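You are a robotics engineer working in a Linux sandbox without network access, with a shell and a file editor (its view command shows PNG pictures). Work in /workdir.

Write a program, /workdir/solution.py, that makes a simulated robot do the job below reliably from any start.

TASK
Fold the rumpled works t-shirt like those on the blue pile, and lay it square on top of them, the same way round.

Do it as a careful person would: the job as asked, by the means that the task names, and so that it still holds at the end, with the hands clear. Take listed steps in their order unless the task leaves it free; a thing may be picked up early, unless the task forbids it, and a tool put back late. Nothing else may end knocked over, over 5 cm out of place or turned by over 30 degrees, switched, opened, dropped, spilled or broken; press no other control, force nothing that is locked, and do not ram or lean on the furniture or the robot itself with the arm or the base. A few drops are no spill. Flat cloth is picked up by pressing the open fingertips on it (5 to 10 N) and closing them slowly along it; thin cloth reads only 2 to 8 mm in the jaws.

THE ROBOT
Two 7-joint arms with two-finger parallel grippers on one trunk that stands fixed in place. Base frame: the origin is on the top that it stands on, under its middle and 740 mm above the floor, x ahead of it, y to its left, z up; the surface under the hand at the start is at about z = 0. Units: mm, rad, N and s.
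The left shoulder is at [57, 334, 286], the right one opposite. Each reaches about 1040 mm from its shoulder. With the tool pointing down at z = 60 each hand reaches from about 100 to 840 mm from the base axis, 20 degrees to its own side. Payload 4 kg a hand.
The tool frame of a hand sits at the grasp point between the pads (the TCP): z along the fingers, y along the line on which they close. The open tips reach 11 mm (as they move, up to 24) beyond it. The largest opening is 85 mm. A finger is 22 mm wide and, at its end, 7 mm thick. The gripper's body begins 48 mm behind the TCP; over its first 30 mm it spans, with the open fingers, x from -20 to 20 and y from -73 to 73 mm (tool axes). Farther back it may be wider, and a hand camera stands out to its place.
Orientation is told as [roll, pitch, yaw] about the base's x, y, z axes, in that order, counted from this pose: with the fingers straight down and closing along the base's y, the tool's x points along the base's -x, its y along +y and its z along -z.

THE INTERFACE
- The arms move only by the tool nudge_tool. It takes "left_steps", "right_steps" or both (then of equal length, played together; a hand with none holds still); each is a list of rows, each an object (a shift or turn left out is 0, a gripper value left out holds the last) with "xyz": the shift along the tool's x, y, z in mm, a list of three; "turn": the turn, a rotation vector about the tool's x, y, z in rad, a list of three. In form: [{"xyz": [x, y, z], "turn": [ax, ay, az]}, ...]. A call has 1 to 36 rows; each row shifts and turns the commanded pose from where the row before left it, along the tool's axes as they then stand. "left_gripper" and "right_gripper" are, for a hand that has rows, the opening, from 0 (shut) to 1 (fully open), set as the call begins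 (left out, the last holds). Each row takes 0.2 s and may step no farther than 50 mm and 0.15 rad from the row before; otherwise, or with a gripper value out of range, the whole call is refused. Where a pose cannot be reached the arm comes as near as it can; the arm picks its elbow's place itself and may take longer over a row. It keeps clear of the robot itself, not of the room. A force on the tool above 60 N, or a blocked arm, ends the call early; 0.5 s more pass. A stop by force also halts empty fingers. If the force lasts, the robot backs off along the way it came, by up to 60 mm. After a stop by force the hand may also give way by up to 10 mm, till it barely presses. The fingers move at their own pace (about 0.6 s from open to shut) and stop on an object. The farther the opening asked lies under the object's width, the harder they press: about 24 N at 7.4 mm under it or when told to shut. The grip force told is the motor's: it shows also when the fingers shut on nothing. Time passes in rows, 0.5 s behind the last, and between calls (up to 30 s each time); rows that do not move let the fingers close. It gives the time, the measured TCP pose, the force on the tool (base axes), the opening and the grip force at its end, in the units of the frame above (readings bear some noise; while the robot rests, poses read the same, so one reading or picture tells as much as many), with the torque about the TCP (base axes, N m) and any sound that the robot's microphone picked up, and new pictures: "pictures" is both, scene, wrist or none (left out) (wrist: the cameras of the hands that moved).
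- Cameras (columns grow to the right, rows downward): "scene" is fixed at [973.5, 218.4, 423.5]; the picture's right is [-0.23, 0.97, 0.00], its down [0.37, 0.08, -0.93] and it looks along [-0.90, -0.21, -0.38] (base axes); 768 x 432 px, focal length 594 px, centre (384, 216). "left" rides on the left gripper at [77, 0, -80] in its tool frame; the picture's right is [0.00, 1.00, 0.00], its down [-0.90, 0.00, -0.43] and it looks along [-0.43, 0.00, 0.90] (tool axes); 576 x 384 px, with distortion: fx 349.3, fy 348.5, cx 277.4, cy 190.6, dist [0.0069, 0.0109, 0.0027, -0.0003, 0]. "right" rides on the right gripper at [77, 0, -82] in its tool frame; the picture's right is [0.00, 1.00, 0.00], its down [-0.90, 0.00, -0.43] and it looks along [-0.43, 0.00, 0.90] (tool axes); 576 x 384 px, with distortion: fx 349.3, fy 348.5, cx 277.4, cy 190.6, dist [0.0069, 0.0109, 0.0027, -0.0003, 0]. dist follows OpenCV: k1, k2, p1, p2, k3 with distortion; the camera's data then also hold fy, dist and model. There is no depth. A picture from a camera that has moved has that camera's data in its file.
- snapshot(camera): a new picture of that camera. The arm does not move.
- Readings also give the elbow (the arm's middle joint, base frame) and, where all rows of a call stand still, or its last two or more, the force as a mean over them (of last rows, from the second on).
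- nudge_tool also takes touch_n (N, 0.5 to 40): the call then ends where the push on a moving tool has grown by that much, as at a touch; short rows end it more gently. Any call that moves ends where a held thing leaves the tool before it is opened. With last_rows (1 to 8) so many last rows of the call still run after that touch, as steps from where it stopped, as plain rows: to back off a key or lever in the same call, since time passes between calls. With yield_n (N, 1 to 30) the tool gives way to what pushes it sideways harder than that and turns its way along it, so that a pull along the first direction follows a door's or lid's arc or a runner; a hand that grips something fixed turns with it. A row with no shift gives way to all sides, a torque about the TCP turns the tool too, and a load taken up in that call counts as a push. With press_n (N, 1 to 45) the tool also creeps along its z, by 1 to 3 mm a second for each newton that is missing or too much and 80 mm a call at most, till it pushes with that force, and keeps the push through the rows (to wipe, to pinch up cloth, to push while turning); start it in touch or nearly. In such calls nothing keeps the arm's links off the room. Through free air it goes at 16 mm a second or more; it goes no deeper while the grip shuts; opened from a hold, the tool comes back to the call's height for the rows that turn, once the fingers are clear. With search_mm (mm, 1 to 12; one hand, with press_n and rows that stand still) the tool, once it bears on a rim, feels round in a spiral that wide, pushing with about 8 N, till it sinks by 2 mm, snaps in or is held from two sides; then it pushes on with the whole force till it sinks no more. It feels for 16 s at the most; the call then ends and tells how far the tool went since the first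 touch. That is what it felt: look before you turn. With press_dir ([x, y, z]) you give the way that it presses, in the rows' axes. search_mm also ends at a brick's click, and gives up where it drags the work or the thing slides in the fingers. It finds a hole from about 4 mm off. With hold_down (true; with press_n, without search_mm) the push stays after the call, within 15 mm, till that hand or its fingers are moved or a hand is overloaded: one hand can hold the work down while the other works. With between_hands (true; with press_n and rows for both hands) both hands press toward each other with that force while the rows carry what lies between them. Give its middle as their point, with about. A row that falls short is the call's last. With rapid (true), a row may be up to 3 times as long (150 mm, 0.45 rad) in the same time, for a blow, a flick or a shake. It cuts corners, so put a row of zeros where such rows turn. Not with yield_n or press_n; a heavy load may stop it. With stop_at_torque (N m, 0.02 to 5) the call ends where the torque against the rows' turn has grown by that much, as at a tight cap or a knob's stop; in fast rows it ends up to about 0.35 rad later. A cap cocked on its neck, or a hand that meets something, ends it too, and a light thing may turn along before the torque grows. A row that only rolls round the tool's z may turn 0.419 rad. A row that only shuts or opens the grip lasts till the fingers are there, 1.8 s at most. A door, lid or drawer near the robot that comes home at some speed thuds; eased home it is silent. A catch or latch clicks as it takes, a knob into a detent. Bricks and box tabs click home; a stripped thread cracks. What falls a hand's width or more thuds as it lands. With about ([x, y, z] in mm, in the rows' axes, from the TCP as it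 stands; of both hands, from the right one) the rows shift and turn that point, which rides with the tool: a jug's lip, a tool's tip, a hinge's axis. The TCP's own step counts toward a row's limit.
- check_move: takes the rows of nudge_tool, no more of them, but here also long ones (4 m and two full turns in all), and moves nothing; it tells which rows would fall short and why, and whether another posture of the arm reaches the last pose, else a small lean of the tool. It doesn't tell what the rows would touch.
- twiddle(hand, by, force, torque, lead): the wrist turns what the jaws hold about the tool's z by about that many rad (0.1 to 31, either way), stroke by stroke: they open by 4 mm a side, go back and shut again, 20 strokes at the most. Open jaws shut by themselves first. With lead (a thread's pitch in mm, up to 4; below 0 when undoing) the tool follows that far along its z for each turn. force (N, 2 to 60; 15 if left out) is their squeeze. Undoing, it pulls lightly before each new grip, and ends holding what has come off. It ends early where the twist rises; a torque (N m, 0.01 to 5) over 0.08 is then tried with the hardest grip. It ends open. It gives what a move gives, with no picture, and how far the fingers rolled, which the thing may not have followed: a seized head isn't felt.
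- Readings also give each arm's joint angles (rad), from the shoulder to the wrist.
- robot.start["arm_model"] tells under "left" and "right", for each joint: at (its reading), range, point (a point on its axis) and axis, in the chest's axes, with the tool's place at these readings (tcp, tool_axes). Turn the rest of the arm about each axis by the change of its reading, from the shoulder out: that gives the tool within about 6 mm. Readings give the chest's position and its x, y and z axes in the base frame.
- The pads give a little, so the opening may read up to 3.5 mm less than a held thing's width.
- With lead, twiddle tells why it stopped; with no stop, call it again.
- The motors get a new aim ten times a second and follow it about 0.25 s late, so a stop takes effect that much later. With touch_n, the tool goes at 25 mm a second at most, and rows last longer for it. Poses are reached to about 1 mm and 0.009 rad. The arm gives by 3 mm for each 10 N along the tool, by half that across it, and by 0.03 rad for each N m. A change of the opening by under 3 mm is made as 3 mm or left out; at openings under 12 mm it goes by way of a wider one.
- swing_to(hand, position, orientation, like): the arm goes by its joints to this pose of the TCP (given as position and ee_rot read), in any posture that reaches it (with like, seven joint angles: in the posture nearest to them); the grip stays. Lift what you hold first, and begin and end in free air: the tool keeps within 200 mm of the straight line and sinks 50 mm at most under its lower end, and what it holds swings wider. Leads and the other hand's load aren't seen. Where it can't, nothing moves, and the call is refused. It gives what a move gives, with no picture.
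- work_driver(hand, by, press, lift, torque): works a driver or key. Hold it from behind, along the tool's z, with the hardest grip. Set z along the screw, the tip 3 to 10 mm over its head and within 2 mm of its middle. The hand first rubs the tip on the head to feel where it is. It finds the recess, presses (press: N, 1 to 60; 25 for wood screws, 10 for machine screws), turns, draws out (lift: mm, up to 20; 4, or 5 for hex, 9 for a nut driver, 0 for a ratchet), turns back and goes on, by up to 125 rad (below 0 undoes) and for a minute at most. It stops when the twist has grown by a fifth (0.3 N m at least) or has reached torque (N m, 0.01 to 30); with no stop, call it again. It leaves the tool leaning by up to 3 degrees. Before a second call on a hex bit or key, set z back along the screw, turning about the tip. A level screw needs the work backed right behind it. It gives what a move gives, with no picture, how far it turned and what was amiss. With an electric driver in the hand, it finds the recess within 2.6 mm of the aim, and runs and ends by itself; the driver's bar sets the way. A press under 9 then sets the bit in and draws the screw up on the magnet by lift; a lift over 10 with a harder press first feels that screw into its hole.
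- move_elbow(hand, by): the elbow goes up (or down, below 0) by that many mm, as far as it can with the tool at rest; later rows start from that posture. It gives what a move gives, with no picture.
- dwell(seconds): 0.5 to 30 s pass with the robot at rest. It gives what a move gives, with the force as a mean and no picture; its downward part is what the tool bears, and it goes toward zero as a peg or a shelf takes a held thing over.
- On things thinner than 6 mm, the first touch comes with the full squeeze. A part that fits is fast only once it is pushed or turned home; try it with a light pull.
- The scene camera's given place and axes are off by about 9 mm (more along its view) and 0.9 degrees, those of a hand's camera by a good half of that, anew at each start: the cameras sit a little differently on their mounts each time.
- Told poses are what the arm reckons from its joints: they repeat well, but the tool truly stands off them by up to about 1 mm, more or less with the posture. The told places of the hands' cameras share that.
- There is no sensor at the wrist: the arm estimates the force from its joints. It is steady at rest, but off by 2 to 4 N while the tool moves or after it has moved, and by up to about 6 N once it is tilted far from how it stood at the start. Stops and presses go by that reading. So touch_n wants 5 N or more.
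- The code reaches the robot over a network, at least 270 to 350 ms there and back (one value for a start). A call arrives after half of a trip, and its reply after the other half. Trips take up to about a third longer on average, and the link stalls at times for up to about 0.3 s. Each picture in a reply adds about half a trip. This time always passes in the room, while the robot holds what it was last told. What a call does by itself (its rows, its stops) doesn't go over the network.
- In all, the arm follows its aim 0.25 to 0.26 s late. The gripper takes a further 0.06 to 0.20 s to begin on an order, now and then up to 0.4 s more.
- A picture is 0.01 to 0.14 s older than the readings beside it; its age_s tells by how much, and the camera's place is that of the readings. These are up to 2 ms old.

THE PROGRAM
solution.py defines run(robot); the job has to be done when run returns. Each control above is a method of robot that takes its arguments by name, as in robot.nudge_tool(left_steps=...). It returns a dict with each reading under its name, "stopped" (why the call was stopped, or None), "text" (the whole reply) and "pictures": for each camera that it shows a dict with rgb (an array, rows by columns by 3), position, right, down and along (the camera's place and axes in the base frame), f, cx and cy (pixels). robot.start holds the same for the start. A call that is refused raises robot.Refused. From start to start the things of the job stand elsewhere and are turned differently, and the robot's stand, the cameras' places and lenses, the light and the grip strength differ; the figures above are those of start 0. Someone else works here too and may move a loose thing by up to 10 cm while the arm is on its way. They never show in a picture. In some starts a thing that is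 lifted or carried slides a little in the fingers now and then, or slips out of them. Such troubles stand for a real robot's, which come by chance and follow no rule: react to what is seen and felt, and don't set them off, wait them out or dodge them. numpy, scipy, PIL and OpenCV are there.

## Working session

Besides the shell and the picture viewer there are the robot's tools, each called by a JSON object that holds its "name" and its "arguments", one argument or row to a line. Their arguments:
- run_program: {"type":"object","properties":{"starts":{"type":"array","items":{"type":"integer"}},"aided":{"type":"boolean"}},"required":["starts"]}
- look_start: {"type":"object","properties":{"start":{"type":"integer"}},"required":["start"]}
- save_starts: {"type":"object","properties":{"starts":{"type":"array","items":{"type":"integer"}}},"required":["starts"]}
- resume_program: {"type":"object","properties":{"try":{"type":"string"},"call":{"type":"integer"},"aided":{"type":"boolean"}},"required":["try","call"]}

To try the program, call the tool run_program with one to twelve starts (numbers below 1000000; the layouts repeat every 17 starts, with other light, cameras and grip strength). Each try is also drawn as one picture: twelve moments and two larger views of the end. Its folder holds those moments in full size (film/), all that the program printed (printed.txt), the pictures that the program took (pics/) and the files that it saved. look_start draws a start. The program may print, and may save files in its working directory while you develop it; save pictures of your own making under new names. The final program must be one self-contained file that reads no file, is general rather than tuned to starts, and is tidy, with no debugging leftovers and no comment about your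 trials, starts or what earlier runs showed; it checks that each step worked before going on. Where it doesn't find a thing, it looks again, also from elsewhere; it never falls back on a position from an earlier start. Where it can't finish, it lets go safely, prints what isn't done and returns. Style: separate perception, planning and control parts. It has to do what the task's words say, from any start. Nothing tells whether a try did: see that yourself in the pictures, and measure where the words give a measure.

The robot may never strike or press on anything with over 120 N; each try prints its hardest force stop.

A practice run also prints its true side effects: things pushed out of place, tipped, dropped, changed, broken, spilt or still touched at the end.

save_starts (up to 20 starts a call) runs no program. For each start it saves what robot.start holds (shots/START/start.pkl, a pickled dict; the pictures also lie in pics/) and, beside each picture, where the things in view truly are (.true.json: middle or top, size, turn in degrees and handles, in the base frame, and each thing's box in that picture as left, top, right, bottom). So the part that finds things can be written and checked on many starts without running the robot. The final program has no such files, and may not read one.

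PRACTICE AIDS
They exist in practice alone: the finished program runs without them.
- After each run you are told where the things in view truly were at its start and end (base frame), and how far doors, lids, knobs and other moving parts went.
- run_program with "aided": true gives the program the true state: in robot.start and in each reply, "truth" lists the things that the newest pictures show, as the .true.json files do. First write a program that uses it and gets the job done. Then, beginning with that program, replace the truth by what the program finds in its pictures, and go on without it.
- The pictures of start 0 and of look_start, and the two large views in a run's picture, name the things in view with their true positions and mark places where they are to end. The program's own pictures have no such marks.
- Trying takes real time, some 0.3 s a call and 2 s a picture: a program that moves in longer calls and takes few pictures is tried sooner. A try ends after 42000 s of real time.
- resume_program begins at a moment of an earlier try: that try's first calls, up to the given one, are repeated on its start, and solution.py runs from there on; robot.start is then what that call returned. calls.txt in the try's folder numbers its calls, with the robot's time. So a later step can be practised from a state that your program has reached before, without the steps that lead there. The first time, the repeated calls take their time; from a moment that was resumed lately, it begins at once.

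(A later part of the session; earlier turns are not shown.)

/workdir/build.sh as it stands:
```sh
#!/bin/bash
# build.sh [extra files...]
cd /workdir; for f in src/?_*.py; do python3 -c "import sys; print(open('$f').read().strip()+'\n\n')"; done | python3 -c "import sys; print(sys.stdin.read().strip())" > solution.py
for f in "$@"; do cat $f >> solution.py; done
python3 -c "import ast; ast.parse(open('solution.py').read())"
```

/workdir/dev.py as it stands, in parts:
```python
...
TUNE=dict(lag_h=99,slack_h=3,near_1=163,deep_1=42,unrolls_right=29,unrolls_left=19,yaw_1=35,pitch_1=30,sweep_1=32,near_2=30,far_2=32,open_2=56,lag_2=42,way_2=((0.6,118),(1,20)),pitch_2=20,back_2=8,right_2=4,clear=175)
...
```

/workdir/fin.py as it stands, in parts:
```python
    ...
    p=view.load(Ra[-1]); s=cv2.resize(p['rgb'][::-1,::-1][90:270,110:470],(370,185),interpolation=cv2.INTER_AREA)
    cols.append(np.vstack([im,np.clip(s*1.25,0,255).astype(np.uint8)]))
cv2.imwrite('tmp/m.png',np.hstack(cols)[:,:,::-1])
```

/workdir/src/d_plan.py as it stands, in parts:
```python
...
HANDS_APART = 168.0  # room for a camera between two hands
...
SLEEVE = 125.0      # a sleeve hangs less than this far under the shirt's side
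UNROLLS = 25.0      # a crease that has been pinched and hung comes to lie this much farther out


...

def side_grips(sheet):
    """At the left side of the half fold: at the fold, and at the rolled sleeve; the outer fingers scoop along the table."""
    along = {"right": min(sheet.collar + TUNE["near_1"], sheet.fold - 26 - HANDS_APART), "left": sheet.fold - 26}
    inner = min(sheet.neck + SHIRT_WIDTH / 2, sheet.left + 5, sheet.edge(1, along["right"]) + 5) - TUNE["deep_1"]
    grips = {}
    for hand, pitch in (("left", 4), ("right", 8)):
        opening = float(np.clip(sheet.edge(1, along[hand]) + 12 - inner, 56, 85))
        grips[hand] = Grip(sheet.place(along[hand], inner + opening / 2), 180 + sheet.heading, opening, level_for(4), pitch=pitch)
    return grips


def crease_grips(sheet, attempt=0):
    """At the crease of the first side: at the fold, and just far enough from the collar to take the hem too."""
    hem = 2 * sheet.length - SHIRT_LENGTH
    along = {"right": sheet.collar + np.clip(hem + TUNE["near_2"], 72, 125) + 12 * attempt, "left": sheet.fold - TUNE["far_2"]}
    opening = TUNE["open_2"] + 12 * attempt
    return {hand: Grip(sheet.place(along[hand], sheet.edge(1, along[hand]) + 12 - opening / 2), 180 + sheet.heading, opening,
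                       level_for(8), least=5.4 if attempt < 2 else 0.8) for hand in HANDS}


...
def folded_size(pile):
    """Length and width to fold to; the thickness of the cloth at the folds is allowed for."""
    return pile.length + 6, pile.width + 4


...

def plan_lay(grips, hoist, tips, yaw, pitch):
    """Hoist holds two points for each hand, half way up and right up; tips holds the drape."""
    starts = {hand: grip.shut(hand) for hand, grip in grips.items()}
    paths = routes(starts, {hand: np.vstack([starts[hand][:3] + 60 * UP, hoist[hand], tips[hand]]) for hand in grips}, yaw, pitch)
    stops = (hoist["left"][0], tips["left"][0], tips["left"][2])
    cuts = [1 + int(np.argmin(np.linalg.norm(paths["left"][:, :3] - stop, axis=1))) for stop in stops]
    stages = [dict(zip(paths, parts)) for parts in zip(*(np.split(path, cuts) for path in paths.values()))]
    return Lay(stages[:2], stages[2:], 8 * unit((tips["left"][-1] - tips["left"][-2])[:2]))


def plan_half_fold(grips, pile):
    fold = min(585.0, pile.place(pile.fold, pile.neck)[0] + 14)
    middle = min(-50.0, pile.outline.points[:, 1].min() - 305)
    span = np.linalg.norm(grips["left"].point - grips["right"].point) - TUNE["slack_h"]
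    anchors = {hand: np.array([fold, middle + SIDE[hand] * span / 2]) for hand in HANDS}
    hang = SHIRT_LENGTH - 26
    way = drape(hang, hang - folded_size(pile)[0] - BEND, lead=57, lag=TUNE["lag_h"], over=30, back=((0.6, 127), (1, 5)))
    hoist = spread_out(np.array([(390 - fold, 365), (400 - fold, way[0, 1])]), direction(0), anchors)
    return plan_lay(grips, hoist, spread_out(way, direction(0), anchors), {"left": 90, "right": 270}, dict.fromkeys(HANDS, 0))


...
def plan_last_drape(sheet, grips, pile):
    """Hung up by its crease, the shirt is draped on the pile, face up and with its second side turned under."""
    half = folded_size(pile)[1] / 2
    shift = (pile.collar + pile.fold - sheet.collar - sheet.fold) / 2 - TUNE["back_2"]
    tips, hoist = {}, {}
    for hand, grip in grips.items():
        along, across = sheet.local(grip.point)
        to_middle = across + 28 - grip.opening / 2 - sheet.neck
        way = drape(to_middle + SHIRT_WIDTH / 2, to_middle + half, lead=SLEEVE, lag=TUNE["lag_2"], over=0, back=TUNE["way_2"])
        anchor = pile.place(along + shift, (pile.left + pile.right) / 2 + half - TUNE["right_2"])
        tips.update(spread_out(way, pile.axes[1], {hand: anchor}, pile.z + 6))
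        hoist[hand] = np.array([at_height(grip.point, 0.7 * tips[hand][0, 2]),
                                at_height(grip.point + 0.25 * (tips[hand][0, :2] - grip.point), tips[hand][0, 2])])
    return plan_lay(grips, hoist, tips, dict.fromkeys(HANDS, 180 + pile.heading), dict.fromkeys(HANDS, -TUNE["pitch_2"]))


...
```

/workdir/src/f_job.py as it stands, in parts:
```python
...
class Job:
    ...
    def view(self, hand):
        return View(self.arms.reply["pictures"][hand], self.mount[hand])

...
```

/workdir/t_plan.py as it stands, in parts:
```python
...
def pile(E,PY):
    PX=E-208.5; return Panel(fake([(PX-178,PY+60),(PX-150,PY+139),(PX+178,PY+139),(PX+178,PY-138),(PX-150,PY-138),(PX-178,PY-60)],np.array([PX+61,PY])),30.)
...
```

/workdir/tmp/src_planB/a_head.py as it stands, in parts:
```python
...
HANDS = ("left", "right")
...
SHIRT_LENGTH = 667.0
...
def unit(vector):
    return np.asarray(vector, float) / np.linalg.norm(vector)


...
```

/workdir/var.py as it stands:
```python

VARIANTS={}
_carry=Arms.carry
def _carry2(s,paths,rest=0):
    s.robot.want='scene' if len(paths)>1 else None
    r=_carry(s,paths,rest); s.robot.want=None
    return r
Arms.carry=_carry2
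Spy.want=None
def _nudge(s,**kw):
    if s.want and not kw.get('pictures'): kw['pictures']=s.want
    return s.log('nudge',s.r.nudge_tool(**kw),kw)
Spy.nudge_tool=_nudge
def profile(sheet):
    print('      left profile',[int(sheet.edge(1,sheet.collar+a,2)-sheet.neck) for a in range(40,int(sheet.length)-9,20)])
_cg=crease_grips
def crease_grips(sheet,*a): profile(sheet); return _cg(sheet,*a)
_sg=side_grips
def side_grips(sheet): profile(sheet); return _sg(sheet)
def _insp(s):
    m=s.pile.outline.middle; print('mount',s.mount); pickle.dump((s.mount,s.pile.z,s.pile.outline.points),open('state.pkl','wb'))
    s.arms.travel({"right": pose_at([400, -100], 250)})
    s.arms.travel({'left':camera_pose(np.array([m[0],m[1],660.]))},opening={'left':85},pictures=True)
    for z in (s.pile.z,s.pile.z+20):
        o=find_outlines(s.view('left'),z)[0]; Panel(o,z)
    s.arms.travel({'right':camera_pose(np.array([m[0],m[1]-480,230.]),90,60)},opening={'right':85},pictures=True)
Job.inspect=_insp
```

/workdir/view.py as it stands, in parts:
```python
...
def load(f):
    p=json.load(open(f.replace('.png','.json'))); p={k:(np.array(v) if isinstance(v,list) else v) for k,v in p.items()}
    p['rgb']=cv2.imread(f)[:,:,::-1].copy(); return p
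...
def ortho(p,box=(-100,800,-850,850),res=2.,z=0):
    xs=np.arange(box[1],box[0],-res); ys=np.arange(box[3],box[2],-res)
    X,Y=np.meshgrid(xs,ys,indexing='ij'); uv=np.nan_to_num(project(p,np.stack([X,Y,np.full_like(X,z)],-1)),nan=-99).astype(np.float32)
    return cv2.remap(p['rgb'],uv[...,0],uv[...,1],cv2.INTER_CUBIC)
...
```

{"name": "resume_program", "arguments": {
  "try": "030_start35",
  "call": 54,
  "aided": true
}}

```text
start 35: the program ran to its end; ended at 203 s after 9 calls; force stops 0; side effects: none; picture: runs/034_start35/film.png
truly, at the start (base frame, mm): works t-shirt middle [313.0, 13.0, 12.0], its own corners (two of the hem, then the upper outer ends) [[217.0, 211.0, 2.0], [298.0, -279.0, 2.0], [364.0, 7.0, 34.0], [459.0, 39.0, 28.0]], the middle of its top edge [109.0, 68.0, 2.0], 37% lying open; folded works t-shirt middle [377.0, 474.0, 29.0], turned 91.0 degrees; folded works t-shirt middle [359.0, 469.0, 9.0], turned 89.0 degrees
truly, at the end (base frame, mm): works t-shirt middle [393.0, 470.0, 51.0], its own corners (two of the hem, then the upper outer ends) [[253.0, 447.0, 42.0], [237.0, 553.0, 41.0], [346.0, 455.0, 40.0], [383.0, 479.0, 56.0]], the middle of its top edge [207.0, 468.0, 41.0], 30% lying open; folded works t-shirt middle [376.0, 474.0, 29.0], turned 91.0 degrees; folded works t-shirt middle [359.0, 469.0, 9.0], turned 89.0 degrees
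      cloth [[253, 447, 42], [237, 553, 41], [346, 455, 40], [383, 479, 56]] neck [207.0, 468.0, 41.0] top 77.0 c [393.0, 470.0, 51.0] size None
```

{"name": "resume_program", "arguments": {
  "try": "030_start35",
  "call": 54,
  "aided": true
}}

```text
start 35: the program ran to its end; ended at 201 s after 9 calls; force stops 0; side effects: none; picture: runs/035_start35/film.png
truly, at the start (base frame, mm): works t-shirt middle [313.0, 13.0, 12.0], its own corners (two of the hem, then the upper outer ends) [[217.0, 211.0, 2.0], [298.0, -279.0, 2.0], [364.0, 7.0, 34.0], [459.0, 39.0, 28.0]], the middle of its top edge [109.0, 68.0, 2.0], 37% lying open; folded works t-shirt middle [377.0, 474.0, 29.0], turned 91.0 degrees; folded works t-shirt middle [359.0, 469.0, 9.0], turned 89.0 degrees
truly, at the end (base frame, mm): works t-shirt middle [392.0, 472.0, 51.0], its own corners (two of the hem, then the upper outer ends) [[255.0, 449.0, 41.0], [236.0, 558.0, 41.0], [342.0, 452.0, 40.0], [389.0, 467.0, 45.0]], the middle of its top edge [205.0, 474.0, 41.0], 30% lying open; folded works t-shirt middle [377.0, 474.0, 29.0], turned 91.0 degrees; folded works t-shirt middle [359.0, 469.0, 9.0], turned 89.0 degrees
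      cloth [[255, 449, 41], [236, 558, 41], [342, 452, 40], [389, 467, 45]] neck [205.0, 474.0, 41.0] top 78.0 c [392.0, 472.0, 51.0] size None
```

{"name": "resume_program", "arguments": {
  "try": "030_start35",
  "call": 54,
  "aided": true
}}

```text
start 35: the program ran to its end; ended at 203 s after 9 calls; force stops 0; side effects: none; picture: runs/036_start35/film.png
truly, at the start (base frame, mm): works t-shirt middle [313.0, 13.0, 12.0], its own corners (two of the hem, then the upper outer ends) [[217.0, 211.0, 2.0], [298.0, -279.0, 2.0], [364.0, 7.0, 34.0], [459.0, 39.0, 28.0]], the middle of its top edge [109.0, 68.0, 2.0], 37% lying open; folded works t-shirt middle [377.0, 474.0, 29.0], turned 91.0 degrees; folded works t-shirt middle [359.0, 469.0, 9.0], turned 89.0 degrees
truly, at the end (base frame, mm): works t-shirt middle [392.0, 471.0, 51.0], its own corners (two of the hem, then the upper outer ends) [[252.0, 448.0, 41.0], [233.0, 559.0, 41.0], [343.0, 452.0, 40.0], [394.0, 462.0, 41.0]], the middle of its top edge [204.0, 469.0, 41.0], 30% lying open; folded works t-shirt middle [377.0, 474.0, 29.0], turned 91.0 degrees; folded works t-shirt middle [360.0, 469.0, 9.0], turned 89.0 degrees
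      cloth [[252, 448, 41], [233, 559, 41], [343, 452, 40], [394, 462, 41]] neck [204.0, 469.0, 41.0] top 77.0 c [392.0, 471.0, 51.0] size None
```

```bash
cd /workdir && python3 fin.py 034 035 036 && grep -h "carry\|^2 \|release" runs/03[456]*/log.txt | cut -c1-150
```

```text
2 play[11] t=180.0 17:47:52  | l [524, 335, 64] F2 w5.1 | r [283, 330, 64] F2 w7.0
2 play[11] t=180.7 17:59:54  | l [523, 346, 75] F3 w5.5 | r [284, 340, 74] F1 w7.0
2 play[10] t=180.5 18:10:08  | l [524, 336, 64] F3 w5.5 | r [283, 330, 64] F2 w7.0
```

View /workdir/tmp/m.png

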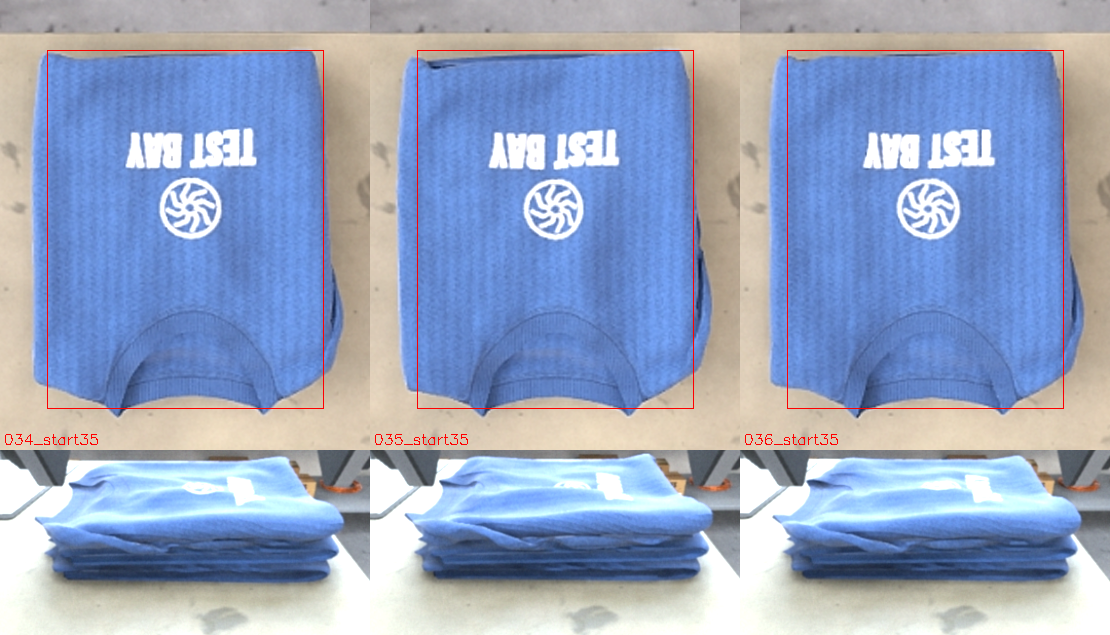

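```bash
cd /workdir && ls runs/034_start35/pics | grep png | tr '\n' ' '; python3 - <<'EOF'
import cv2,numpy as np,glob
a=cv2.imread('runs/030_start35/pics/067_right.png')[::-1,::-1]
b=cv2.imread(sorted(glob.glob('runs/034_start35/pics/*_right.png'))[0])[::-1,::-1]
c=cv2.resize(cv2.imread(sorted(glob.glob('runs/034_start35/pics/*_right.png'))[-1])[::-1,::-1][110:238,120:312],(576,384),interpolation=cv2.INTER_CUBIC)
cv2.imwrite('tmp/m.png',np.clip(np.hstack([a,b,c])*1.15,0,255).astype(np.uint8))
EOF
```

```text
077_scene.png 078_scene.png 079_left.png 079_right.png 085_left.png 088_right.png 
```

View /workdir/tmp/m.png

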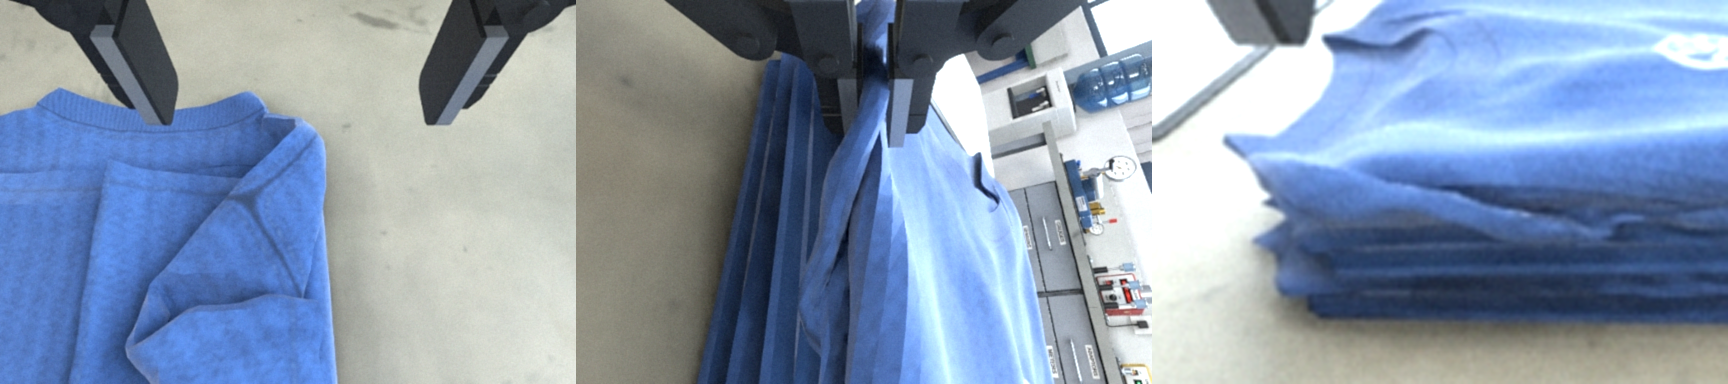

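```bash
cd /workdir && python3 - <<'EOF'
import re
p='src/d_plan.py'; s=open(p).read()
s=s.replace('''    return pile.length + 6, pile.width + 4
''','''    return pile.length + 11, pile.width - 4
''')
s=s.replace('''    along = {"right": min(sheet.collar + TUNE["near_1"], sheet.fold - 26 - HANDS_APART), "left": sheet.fold - 26}
''','''    near = np.clip(hem_from_collar(sheet) + 105, 140, TUNE["near_1"])
    along = {"right": min(sheet.collar + near, sheet.fold - 26 - HANDS_APART), "left": sheet.fold - 26}
''')
s=s.replace('''def side_grips(sheet):''','''def hem_from_collar(sheet):
    return 2 * sheet.length - SHIRT_LENGTH


def side_grips(sheet):''')
s=s.replace('''    hem = 2 * sheet.length - SHIRT_LENGTH
    along = {"right": sheet.collar + np.clip(hem + TUNE["near_2"], 72, 125) + 12 * attempt, "left": sheet.fold - TUNE["far_2"]}
''','''    near = np.clip(hem_from_collar(sheet) + TUNE["near_2"], 72, 125) + 12 * attempt
    along = {"right": sheet.collar + near, "left": sheet.fold - TUNE["far_2"]}
''')
s=s.replace('''def plan_lay(grips, hoist, tips, yaw, pitch):''','''def plan_lay(grips, hoist, tips, yaw, pitch, sweep):''')
s=s.replace('''stages[2:], 8 * unit(''','''stages[2:], sweep * unit(''')
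s=s.replace('''{"left": 90, "right": 270}, dict.fromkeys(HANDS, 0))''','''{"left": 90, "right": 270}, dict.fromkeys(HANDS, 0), sweep=8)''')
s=s.replace('''dict.fromkeys(HANDS, -TUNE["pitch_2"]))''','''dict.fromkeys(HANDS, -TUNE["pitch_2"]), sweep=25)''')
s=s.replace('''UNROLLS = 25.0      # a crease that has been pinched and hung comes to lie this much farther out
''','')
open(p,'w').write(s)
p='dev.py'; s=open(p).read()
s=re.sub(r'TUNE=dict\(.*\n','TUNE=dict(lag_h=99,slack_h=3,near_1=163,deep_1=42,unrolls_right=33,unrolls_left=11,yaw_1=42,pitch_1=30,sweep_1=32,near_2=30,far_2=32,open_2=56,lag_2=42,way_2=((0.5,85),(0.75,36),(1,6)),pitch_2=62,back_2=8,right_2=4,clear=175)\n',s,1)
open(p,'w').write(s)
EOF
cat t_plan.py air.py; ./build.sh dev.py air.py; python3 t_plan.py | tail -40
```

```text
import time,sys
exec(open('solution.py').read())
Panel.__init__=_Panel
def pile(E,PY):
    PX=E-208.5; return Panel(fake([(PX-178,PY+60),(PX-150,PY+139),(PX+178,PY+139),(PX+178,PY-138),(PX-150,PY-138),(PX-178,PY-60)],np.array([PX+61,PY])),30.)
def show(name,lay,v,g):
    st=lay.lift+lay.down; prev={h:g[h].shut(h) for h in g}; out=[]
    for part in st:
        r=timed({h:np.vstack([prev[h],p]) for h,p in part.items()},45,3); out.append(len(r['left'])); prev={h:p[-1] for h,p in part.items()}
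    print(name,'rows',out,'strain',[round(float(strain(h,np.vstack([p[h] for p in st])).max()),1) for h in HANDS],'crowd %.0f'%max(crowding(p).max() for p in st),'grips',*[np.round(g[h].pose(h)).astype(int) for h in HANDS])
    w=plan_withdrawal(prev,lay.away); print('     end',*[np.round(prev[h]).astype(int) for h in HANDS],'release strain',[round(float(strain(h,w[h]).max()),1) for h in HANDS],'crowd %.0f'%crowding(w).max(),'rows',len(timed({h:np.vstack([prev[h],w[h]]) for h in w},40,3)['left']))
    if v and name in sys.argv:
        for part in st:
            for a,b in list(zip(part['left'],part['right']))[::-2][::-1]: print('   ',np.round(a).astype(int),np.round(b).astype(int))
            print()
for E,PY in ((685,524),(585,524),(585,374),(685,374)):
    p=pile(E,PY); v=len(sys.argv)>1 and '%d,%d'%(E,PY) in sys.argv; print(E,PY)
    u=direction(97); hem=Hem({'left':np.array([230,270.]),'right':np.array([230,270.])-490*u},u,490)
    t=time.time(); g=hem_grips(hem); show('H',plan_half_fold(g,p),v,g)
    sh=fake_half(p); g=side_grips(sh); show('G1',plan_first_side(sh,g,p),v,g)
    sh=fake_flipped(p); g=crease_grips(sh); show('G2',plan_last_drape(sh,g,p),v,g); print('%.1f s'%(time.time()-t))

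# air run: the cloth is never touched; later outlines are made up
VARIANTS={}
_play=Arms.play
def _airplay(s,rows,opening=None,pictures=False):
    rows={h:np.c_[p[:,:2],np.maximum(p[:,2],95),p[:,3:]] for h,p in rows.items()}
    return _play(s,rows,opening,pictures and (len(s.__dict__.setdefault('np',[]))<7) and not s.np.append(1))
Arms.play=_airplay
Arms.holding=lambda s,h,l=0:True
def fake(poly,logo=None):
    m=np.zeros(MAP.shape[:2],np.uint8); P=np.array(poly,float); cv2.fillPoly(m,[np.round(np.c_[(P[:,1]-MAP_Y[0])/CELL,(P[:,0]-MAP_X[0])/CELL]).astype(np.int32)],1)
    o=Outline(m,np.ones_like(m,bool),np.zeros(m.shape+(3,),np.uint8)); o.logo=logo; return o
def fake_half(pile):
    xf=min(600,pile.place(pile.fold,pile.neck)[0]+25); xn=xf-364; m=min(-50,pile.outline.points[:,1].min()-305)-6
    return Panel(fake(np.array([(xn,78),(xn+60,243),(xn+110,243),(xn+130,275),(xf-80,275),(xf-80,243),(xf,243),(xf,-240),(xf-80,-240),(xf-80,-285),(xn+130,-285),(xn+60,-240),(xn,-78)])+[0,m]),8.)
def fake_flipped(pile):
    xf=min(600,pile.place(pile.fold,pile.neck)[0]+25); xn=xf-364; m=min(-50,pile.outline.points[:,1].min()-305)+25
    return Panel(fake(np.array([(xn,78),(xn+30,116),(xf,116),(xf,-240),(xf-80,-240),(xf-80,-285),(xn+130,-285),(xn+60,-240),(xn,-78)])+[0,m]),12.)
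def _do(s):
    s.survey(); A=s.arms
    def take(grips,h=100):
        A.travel({hand: grips[hand].above(hand,h) for hand in ('right','left') if hand in grips}); A.pinch(grips); print('      grips',*[g.pose(hand) for hand,g in grips.items()])
    def look(m): A.travel({"left": viewpoint(s.pile.outline.middle), "right": viewpoint(m)})
    o=s.look(3.); hem=find_hem(o); print('hem',hem,o.whole)
    g=hem_grips(hem); take(g); s.lay(plan_half_fold(g,s.pile))
    sh=fake_half(s.pile); look(sh.outline.middle); g=side_grips(sh); take(g); s.lay(plan_first_side(sh,g,s.pile))
    sh=fake_flipped(s.pile); look(sh.outline.middle); g=crease_grips(sh); take(g); s.lay(plan_last_drape(sh,g,s.pile)); s.inspect()
Job.do=_do
685 524
H rows [12, 13, 15, 11] strain [0.5, 0.2] crowd 0 grips [244 267 -12  97   0  20] [ 302 -198  -17  277    0    0]
     end [326 177   5  90   0   1] [ 326 -276    5  270    0    2] release strain [0.0, 0.1] crowd 0 rows 5
G1 rows [10] strain [0.1, 0.0] crowd 4 grips [574 175 -16 180   4   0] [399 186 -24 180   8   0]
     end [574  21  18 180 -22   6] [399 -23  18 222 -27 -14] release strain [0.1, 0.0] crowd 0 rows 5
G2 rows [11, 13, 9, 10] strain [0.4, 1.1] crowd 2 grips [568  76 -13 180   0   0] [327  76 -13 180   0   0]
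     end [618 410  42 180 -57   0] [377 410  42 180 -61   0] release strain [0.0, 0.0] crowd 1 rows 5
2.6 s
585 524
H rows [12, 13, 15, 11] strain [0.3, 0.3] crowd 0 grips [244 267 -12  97   0  20] [ 302 -198  -17  277    0    0]
     end [309 177   5  90   0   1] [ 309 -276    5  270   -2    4] release strain [0.0, 0.1] crowd 0 rows 5
G1 rows [10] strain [0.0, 0.0] crowd 5 grips [554 175 -16 180   4   0] [379 186 -24 180   8   0]
     end [554  21  18 180 -23   7] [379 -23  18 222 -27 -13] release strain [0.0, 0.0] crowd 0 rows 5
G2 rows [11, 13, 9, 10] strain [0.2, 0.5] crowd 2 grips [548  76 -13 180   0   0] [307  76 -13 180   0   0]
     end [518 410  42 180 -58   0] [277 410  42 180 -60   0] release strain [0.0, 0.0] crowd 0 rows 5
2.4 s
585 374
H rows [12, 13, 15, 11] strain [0.3, 0.5] crowd 0 grips [244 267 -12  97   0  20] [ 302 -198  -17  277    0    0]
     end [309 158   5  90   0   1] [ 309 -296    5  270   -3    3] release strain [0.0, 0.1] crowd 0 rows 5
G1 rows [10] strain [0.0, 0.0] crowd 4 grips [552 157 -16 180   4   0] [377 167 -23 180   8   0]
     end [552   1  18 180 -23   6] [377 -43  18 222 -27 -13] release strain [0.1, 0.0] crowd 0 rows 5
G2 rows [11, 11, 9, 10] strain [0.2, 0.0] crowd 1 grips [546  56 -13 180   0   0] [305  56 -13 180   0   0]
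     end [518 259  42 180 -56   0] [277 259  42 180 -59   0] release strain [0.0, 0.0] crowd 0 rows 5
2.5 s
685 374
H rows [12, 13, 15, 11] strain [0.3, 0.3] crowd 0 grips [244 267 -12  97   0  20] [ 302 -198  -17  277    0    0]
     end [326 158   5  90  -1   0] [ 326 -296    5  270   -1    1] release strain [0.0, 0.1] crowd 0 rows 5
G1 rows [10] strain [0.1, 0.0] crowd 3 grips [574 157 -16 180   4   0] [399 167 -23 180   8   0]
     end [574   1  18 180 -22   4] [399 -43  18 222 -27 -15] release strain [0.1, 0.0] crowd 0 rows 5
G2 rows [11, 11, 9, 10] strain [0.2, 0.1] crowd 0 grips [568  56 -13 180   0   0] [327  56 -13 180   0   0]
     end [618 259  42 180 -56   1] [377 259  42 180 -59  -1] release strain [0.0, 0.0] crowd 0 rows 5
3.7 s<stdin>:28: DeprecationWarning: 'count' is passed as positional argument
```

```bash
cd /workdir && grep -h -m1 -o "panel z[0-9]*" runs/0[12]*/log.txt runs/030*/log.txt | sort | uniq -c; ./build.sh dev.py var.py
```

```text
      8 panel z27
     55 panel z30
      3 panel z33
      1 panel z36
```

{"name": "run_program", "arguments": {
  "starts": [20,27,26,32,33,25],
  "aided": true
}}

```text
start 20: the program ran to its end; ended at 206 s after 66 calls; force stops 0; side effects: none; picture: runs/037_start20/film.png
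truly, at the start (base frame, mm): works t-shirt middle [476.0, -84.0, 12.0], its own corners (two of the hem, then the upper outer ends) [[431.0, 132.0, 2.0], [390.0, -364.0, 2.0], [524.0, -102.0, 34.0], [624.0, -95.0, 28.0]], the middle of its top edge [292.0, 20.0, 2.0], 37% lying open; folded works t-shirt middle [477.0, 374.0, 29.0], turned 91.0 degrees; folded works t-shirt middle [459.0, 369.0, 9.0], turned 89.0 degrees
truly, at the end (base frame, mm): works t-shirt middle [486.0, 374.0, 52.0], its own corners (two of the hem, then the upper outer ends) [[350.0, 368.0, 41.0], [328.0, 437.0, 41.0], [452.0, 325.0, 40.0], [457.0, 400.0, 57.0]], the middle of its top edge [303.0, 376.0, 41.0], 28% lying open; folded works t-shirt middle [477.0, 374.0, 29.0], turned 91.0 degrees; folded works t-shirt middle [459.0, 369.0, 9.0], turned 89.0 degrees
      cloth [[350, 368, 41], [328, 437, 41], [452, 325, 40], [457, 400, 57]] neck [303.0, 376.0, 41.0] top 75.0 c [486.0, 374.0, 52.0] size None

start 27: the program ran to its end; ended at 205 s after 66 calls; force stops 0; side effects: none; picture: runs/037_start27/film.png
truly, at the start (base frame, mm): works t-shirt middle [426.0, 56.0, 12.0], its own corners (two of the hem, then the upper outer ends) [[377.0, 271.0, 2.0], [346.0, -226.0, 2.0], [475.0, 39.0, 34.0], [575.0, 49.0, 28.0]], the middle of its top edge [240.0, 155.0, 2.0], 36% lying open; folded works t-shirt middle [477.0, 524.0, 29.0], turned 91.0 degrees; folded works t-shirt middle [459.0, 519.0, 9.0], turned 89.0 degrees
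truly, at the end (base frame, mm): works t-shirt middle [491.0, 523.0, 52.0], its own corners (two of the hem, then the upper outer ends) [[349.0, 507.0, 41.0], [358.0, 563.0, 40.0], [460.0, 483.0, 40.0], [458.0, 539.0, 49.0]], the middle of its top edge [307.0, 530.0, 41.0], 28% lying open; folded works t-shirt middle [477.0, 524.0, 29.0], turned 91.0 degrees; folded works t-shirt middle [460.0, 519.0, 9.0], turned 89.0 degrees
      cloth [[349, 507, 41], [358, 563, 40], [460, 483, 40], [458, 539, 49]] neck [307.0, 530.0, 41.0] top 84.0 c [491.0, 523.0, 52.0] size None

start 26: the program ran to its end; ended at 210 s after 63 calls; force stops 0; side effects: none; picture: runs/037_start26/film.png
truly, at the start (base frame, mm): works t-shirt middle [366.0, 43.0, 12.0], its own corners (two of the hem, then the upper outer ends) [[263.0, 238.0, 2.0], [362.0, -250.0, 2.0], [418.0, 39.0, 34.0], [512.0, 74.0, 28.0]], the middle of its top edge [161.0, 91.0, 2.0], 37% lying open; folded works t-shirt middle [376.0, 524.0, 29.0], turned 91.0 degrees; folded works t-shirt middle [359.0, 519.0, 9.0], turned 89.0 degrees
truly, at the end (base frame, mm): works t-shirt middle [392.0, 520.0, 52.0], its own corners (two of the hem, then the upper outer ends) [[259.0, 522.0, 41.0], [241.0, 576.0, 46.0], [361.0, 480.0, 40.0], [351.0, 546.0, 44.0]], the middle of its top edge [204.0, 519.0, 41.0], 28% lying open; folded works t-shirt middle [377.0, 524.0, 29.0], turned 91.0 degrees; folded works t-shirt middle [359.0, 519.0, 9.0], turned 89.0 degrees
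      cloth [[259, 522, 41], [241, 576, 46], [361, 480, 40], [351, 546, 44]] neck [204.0, 519.0, 41.0] top 84.0 c [392.0, 520.0, 52.0] size None

start 32: the program ran to its end; ended at 201 s after 66 calls; force stops 0; side effects: none; picture: runs/037_start32/film.png
truly, at the start (base frame, mm): works t-shirt middle [359.0, -67.0, 12.0], its own corners (two of the hem, then the upper outer ends) [[323.0, 150.0, 2.0], [262.0, -344.0, 2.0], [407.0, -87.0, 34.0], [507.0, -84.0, 28.0]], the middle of its top edge [179.0, 43.0, 2.0], 37% lying open; folded works t-shirt middle [377.0, 374.0, 29.0], turned 91.0 degrees; folded works t-shirt middle [359.0, 369.0, 9.0], turned 89.0 degrees
truly, at the end (base frame, mm): works t-shirt middle [389.0, 362.0, 52.0], its own corners (two of the hem, then the upper outer ends) [[257.0, 373.0, 40.0], [235.0, 418.0, 41.0], [345.0, 334.0, 40.0], [385.0, 373.0, 44.0]], the middle of its top edge [197.0, 359.0, 41.0], 29% lying open; folded works t-shirt middle [372.0, 367.0, 29.0], turned 93.0 degrees; folded works t-shirt middle [357.0, 359.0, 9.0], turned 91.0 degrees
      cloth [[257, 373, 40], [235, 418, 41], [345, 334, 40], [385, 373, 44]] neck [197.0, 359.0, 41.0] top 76.0 c [389.0, 362.0, 52.0] size None

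start 33: the program ran to its end; ended at 202 s after 63 calls; force stops 0; side effects: none; picture: runs/037_start33/film.png
truly, at the start (base frame, mm): works t-shirt middle [415.0, -66.0, 12.0], its own corners (two of the hem, then the upper outer ends) [[385.0, 152.0, 2.0], [311.0, -340.0, 2.0], [462.0, -88.0, 34.0], [562.0, -87.0, 28.0]], the middle of its top edge [238.0, 49.0, 2.0], 37% lying open; folded works t-shirt middle [427.0, 424.0, 29.0], turned 91.0 degrees; folded works t-shirt middle [409.0, 419.0, 9.0], turned 89.0 degrees
truly, at the end (base frame, mm): works t-shirt middle [443.0, 423.0, 51.0], its own corners (two of the hem, then the upper outer ends) [[305.0, 420.0, 41.0], [292.0, 482.0, 42.0], [405.0, 381.0, 40.0], [418.0, 458.0, 52.0]], the middle of its top edge [254.0, 425.0, 41.0], 28% lying open; folded works t-shirt middle [426.0, 423.0, 29.0], turned 91.0 degrees; folded works t-shirt middle [409.0, 418.0, 9.0], turned 89.0 degrees
      cloth [[305, 420, 41], [292, 482, 42], [405, 381, 40], [418, 458, 52]] neck [254.0, 425.0, 41.0] top 78.0 c [443.0, 423.0, 51.0] size None

start 25: the program ran to its end; ended at 206 s after 66 calls; force stops 0; side effects: none; picture: runs/037_start25/film.png
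truly, at the start (base frame, mm): works t-shirt middle [492.0, -51.0, 12.0], its own corners (two of the hem, then the upper outer ends) [[408.0, 153.0, 2.0], [459.0, -342.0, 2.0], [542.0, -60.0, 34.0], [639.0, -34.0, 28.0]], the middle of its top edge [292.0, 17.0, 2.0], 36% lying open; folded works t-shirt middle [477.0, 424.0, 29.0], turned 91.0 degrees; folded works t-shirt middle [459.0, 419.0, 9.0], turned 89.0 degrees
truly, at the end (base frame, mm): works t-shirt middle [485.0, 421.0, 51.0], its own corners (two of the hem, then the upper outer ends) [[343.0, 395.0, 44.0], [340.0, 476.0, 41.0], [450.0, 371.0, 40.0], [456.0, 447.0, 54.0]], the middle of its top edge [301.0, 413.0, 41.0], 28% lying open; folded works t-shirt middle [477.0, 424.0, 29.0], turned 91.0 degrees; folded works t-shirt middle [459.0, 419.0, 9.0], turned 89.0 degrees
      cloth [[343, 395, 44], [340, 476, 41], [450, 371, 40], [456, 447, 54]] neck [301.0, 413.0, 41.0] top 74.0 c [485.0, 421.0, 51.0] size None
```

```bash
cd /workdir && python3 - <<'EOF'
import re
s=open('fin.py').read()
s=s.replace("cols.append(np.vstack([im,np.clip(s*1.25,0,255).astype(np.uint8)]))","cols.append(cv2.resize(np.vstack([im,np.clip(s*1.25,0,255).astype(np.uint8)]),None,fx=.85,fy=.85,interpolation=cv2.INTER_AREA))")
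open('fin.py','w').write(s)
EOF
python3 fin.py 037; grep -h -A1 "panel z12\|panel z8" runs/037_*/log.txt | grep -v "^--" | cut -c1-130; tail -22 runs/037_start32/log.txt | cut -c1-170; grep "OFF\|!!" runs/037*/log.txt | cut -c1-200
```

```text
      panel z8 deg -0.1 collar 244 fold 608 len 364 left 167 right -311 w 478 neck -75 logo None full 0.84 True
      left profile [129, 239, 243, 241, 243, 249, 255, 257, 257, 253, 253, 253, 253, 243, 241, 237]
      panel z12 deg 0.8 collar 250 fold 611 len 361 left 46 right -294 w 340 neck -64 logo None full 0.86 True
      left profile [111, 115, 113, 112, 114, 114, 114, 115, 115, 115, 114, 112, 114, 112, 109, 107]
      panel z8 deg -0.4 collar 257 fold 615 len 358 left 196 right -290 w 486 neck -52 logo None full 0.84 True
      left profile [146, 240, 244, 248, 268, 274, 277, 279, 277, 273, 269, 267, 264, 248, 248, 248]
      panel z12 deg 1.0 collar 260 fold 617 len 357 left 72 right -280 w 352 neck -50 logo None full 0.85 True
      left profile [108, 112, 113, 115, 117, 118, 120, 122, 121, 123, 123, 122, 124, 124, 121, 119]
      panel z8 deg 0.6 collar 230 fold 593 len 363 left 170 right -296 w 466 neck -61 logo None full 0.84 True
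      left profile [121, 155, 237, 235, 234, 234, 238, 240, 244, 243, 243, 241, 239, 235, 228, 234]
      panel z12 deg 0.5 collar 234 fold 596 len 362 left 75 right -273 w 348 neck -46 logo None full 0.83 True
      left profile [107, 113, 115, 115, 113, 112, 114, 116, 118, 120, 121, 121, 123, 123, 121, 117]
      panel z8 deg 0.2 collar 246 fold 610 len 364 left 174 right -292 w 466 neck -52 logo None full 0.85 True
      left profile [138, 164, 234, 234, 236, 238, 242, 244, 242, 240, 240, 238, 236, 234, 228, 220]
      panel z12 deg 1.4 collar 247 fold 612 len 366 left 75 right -278 w 352 neck -45 logo None full 0.85 True
      left profile [112, 113, 111, 113, 114, 114, 113, 115, 116, 118, 117, 119, 120, 120, 119, 117]
      panel z8 deg 1.3 collar 223 fold 589 len 365 left 152 right -322 w 474 neck -85 logo None full 0.84 True
      left profile [139, 161, 240, 238, 239, 241, 242, 246, 248, 245, 245, 242, 240, 237, 237, 232]
      panel z12 deg 1.0 collar 226 fold 592 len 367 left 52 right -300 w 352 neck -72 logo None full 0.84 True
      left profile [105, 111, 110, 108, 108, 111, 113, 115, 118, 120, 122, 123, 125, 126, 124, 124]
      panel z8 deg 0.4 collar 237 fold 603 len 366 left 182 right -292 w 474 neck -53 logo None full 0.84 True
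      left profile [136, 170, 234, 238, 240, 246, 254, 251, 255, 255, 247, 243, 241, 239, 236, 234]
      panel z12 deg 0.8 collar 240 fold 607 len 367 left 80 right -270 w 350 neck -35 logo None full 0.85 True
      left profile [102, 104, 108, 109, 113, 115, 116, 118, 120, 122, 121, 121, 123, 118, 116, 112]
54 lay_on_pile.take.pinch.press[1] t=166.0 18:51:38  | l [562, 42, 33] F11 w20.0 | r [323, 29, 32] F15 w20.0
55 lay_on_pile.take.pinch.press[1] t=167.5 18:53:12  | l [561, 45, 34] F8 w8.5 | r [323, 30, 33] F8 w7.6
56 lay_on_pile.lay.carry.move.play[11] t=170.6 18:55:02  | l [558, 55, 398] F-1 w7.6 | r [321, 20, 389] F-1 w6.8
      cloth [[305, -1, 244], [284, 8, 34], [420, 17, 1], [433, -26, 241]] neck [239.0, 36.0, 256.0] top 398.0 c [434.0, 27.0, 226.0] size None
57 lay_on_pile.lay.carry.move.play[14] t=174.3 18:56:42  | l [510, 339, 550] F-1 w7.2 | r [283, 304, 532] F0 w6.5
      cloth [[267, 300, 390], [243, 303, 183], [350, 305, 59], [394, 270, 382]] neck [200.0, 330.0, 406.0] top 549.0 c [394.0, 317.0, 371.0] size None
58 lay_on_pile.lay.carry.move.play[9] t=177.2 18:58:00  | l [516, 484, 327] F0 w7.2 | r [281, 462, 305] F-1 w6.5
      cloth [[262, 477, 163], [244, 435, 44], [349, 342, 41], [390, 445, 150]] neck [197.0, 499.0, 184.0] top 326.0 c [392.0, 479.0, 168.0] size None
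59 lay_on_pile.lay.carry.move.play[10] t=180.4 18:59:50  | l [522, 231, 64] F5 w7.6 | r [283, 240, 63] F0 w6.5
      cloth [[261, 384, 40], [241, 431, 41], [348, 342, 40], [389, 380, 44]] neck [202.0, 372.0, 41.0] top 76.0 c [393.0, 368.0, 51.0] size None
60 lay_on_pile.lay.release.play[7] t=183.8 19:01:31  | l [523, 207, 161] F2 w30.4 | r [284, 216, 160] F0 w30.4
mount {'left': array([-0. , -0. , -0. ,  1.3, -2.8,  0.1]), 'right': array([-0. , -0. , -0. ,  0.5, -3.2,  4.5])}
61 travel[0] t=188.5 19:01:47  | l [523, 207, 160] F2 w30.4 | r [400, -100, 288] F0 w30.4
62 travel.move.play[2] t=189.7 19:01:49  | l [523, 207, 160] F2 w30.4 | r [400, -100, 287] F0 w30.4
63 travel[0] t=193.8 19:01:54  | l [349, 373, 554] F0 w30.4 | r [400, -100, 287] F0 w30.4
64 travel.move.play[2] t=195.6 19:01:58  | l [349, 373, 554] F0 w84.8 | r [400, -100, 287] F0 w30.4
      cloth [[257, 373, 40], [235, 418, 41], [345, 334, 40], [385, 373, 44]] neck [197.0, 359.0, 41.0] top 76.0 c [389.0, 362.0, 52.0] size None
      panel z30 deg 3.4 collar 200 fold 573 len 373 left 481 right 195 w 286 neck 341 logo [447.  337.8] full 0.94 True
      panel z50 deg 3.4 collar 207 fold 568 len 361 left 475 right 200 w 276 neck 341 logo [445.6 338.3] full 0.94 True
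65 travel[0] t=199.6 19:02:04  | l [349, 373, 554] F0 w84.8 | r [383, 3, 207] F0 w30.4
66 travel.move.play[2] t=201.2 19:02:06  | l [349, 373, 554] F0 w84.8 | r [384, 3, 207] F0 w85.1
      cloth [[257, 373, 40], [235, 418, 41], [345, 334, 40], [385, 373, 44]] neck [197.0, 359.0, 41.0] top 76.0 c [389.0, 362.0, 52.0] size None
```

View /workdir/tmp/m.png

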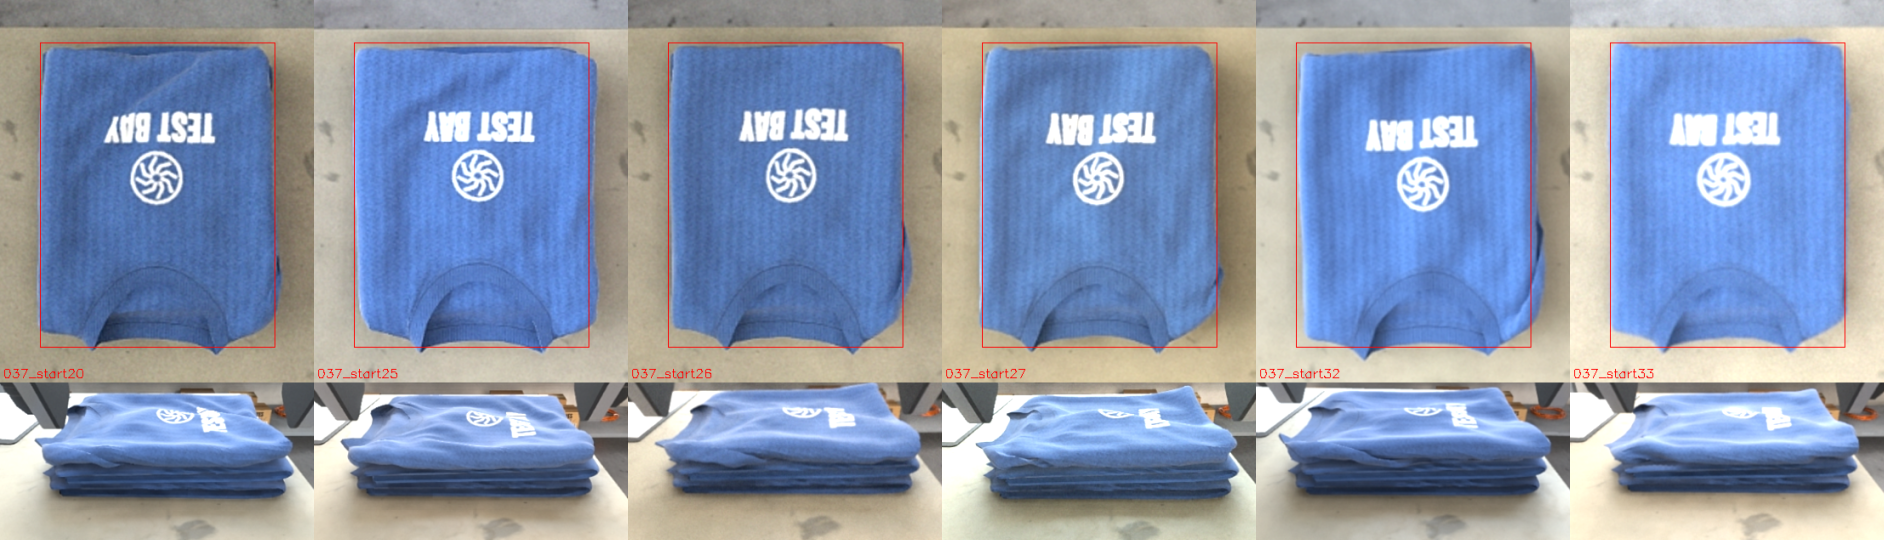

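```bash
cd /workdir && python3 - <<'EOF'
import glob,cv2,numpy as np,view,pickle
from scipy.spatial.transform import Rotation
def fix(p,m):
    told=np.array([p['right'],p['down'],p['along']]).T; A=told@Rotation.from_rotvec(m[:3]).as_matrix()
    return dict(p,right=A[:,0],down=A[:,1],along=A[:,2],position=p['position']+told@m[3:])
cols=[]
for d in sorted(glob.glob('runs/037*')):
    M=pickle.load(open(d+'/state.pkl','rb'))[0]
    R=[f for f in sorted(glob.glob(d+'/pics/*_right.png')) if view.load(f)['position'][2]>600]
    a=view.ortho(fix(view.load(R[-2]),M['right']),(200,630,-390,250),2.2,8)[:,:290]
    b=view.ortho(fix(view.load(R[-1]),M['right']),(200,630,-200,120),1.1,20)[:,:290]
    cols.append(np.vstack([a,b]))
cv2.imwrite('tmp/m.png',np.clip(np.hstack(cols)[:,:,::-1]*1.2,0,255).astype(np.uint8))
EOF
for f in runs/037*/log.txt; do grep "lay_on_pile.lay.carry" $f | tail -1 | cut -c50-150; done; grep -h "pinch.press\[1\]" runs/037_start20/log.txt | cut -c1-150
```

```text
:00:31  | l [617, 247, 69] F1 w6.3 | r [372, 237, 68] F0 w7.0
:59:46  | l [614, 281, 71] F0 w7.1 | r [366, 284, 71] F1 w7.1
:00:50  | l [521, 388, 63] F0 w7.2 | r [277, 384, 63] F4 w6.4
:00:21  | l [621, 388, 64] F1 w6.4 | r [381, 387, 62] F3 w5.2
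:59:50  | l [522, 231, 64] F5 w7.6 | r [283, 240, 63] F0 w6.5
:00:56  | l [572, 292, 64] F4 w6.8 | r [334, 290, 62] F2 w7.5
18 fold_in_half.take.pinch.press[1] t=59.2 18:20:41  | l [343, 373, 564] F0 w85.1 | r [299, 1, 31] F3 w16.6
19 fold_in_half.take.pinch.press[1] t=61.0 18:22:12  | l [343, 373, 564] F0 w85.1 | r [300, 1, 32] F3 w7.8
29 fold_in_half.take.pinch.press[1] t=90.9 18:30:14  | l [455, 117, 26] F7 w18.1 | r [380, -328, 26] F12 w18.1
30 fold_in_half.take.pinch.press[1] t=92.4 18:32:06  | l [454, 118, 26] F6 w4.4 | r [379, -328, 26] F8 w4.8
43 fold_first_side.take.pinch.press[1] t=136.7 18:44:52  | l [584, 156, 28] F10 w18.5 | r [409, 166, 27] F10 w18.1
44 fold_first_side.take.pinch.press[1] t=138.3 18:46:08  | l [584, 157, 29] F6 w3.7 | r [408, 165, 28] F5 w5.5
54 lay_on_pile.take.pinch.press[1] t=170.4 18:52:50  | l [580, 33, 32] F9 w18.9 | r [336, 38, 32] F14 w19.2
55 lay_on_pile.take.pinch.press[1] t=172.0 18:54:09  | l [579, 35, 33] F6 w7.0 | r [336, 39, 33] F9 w8.1
```

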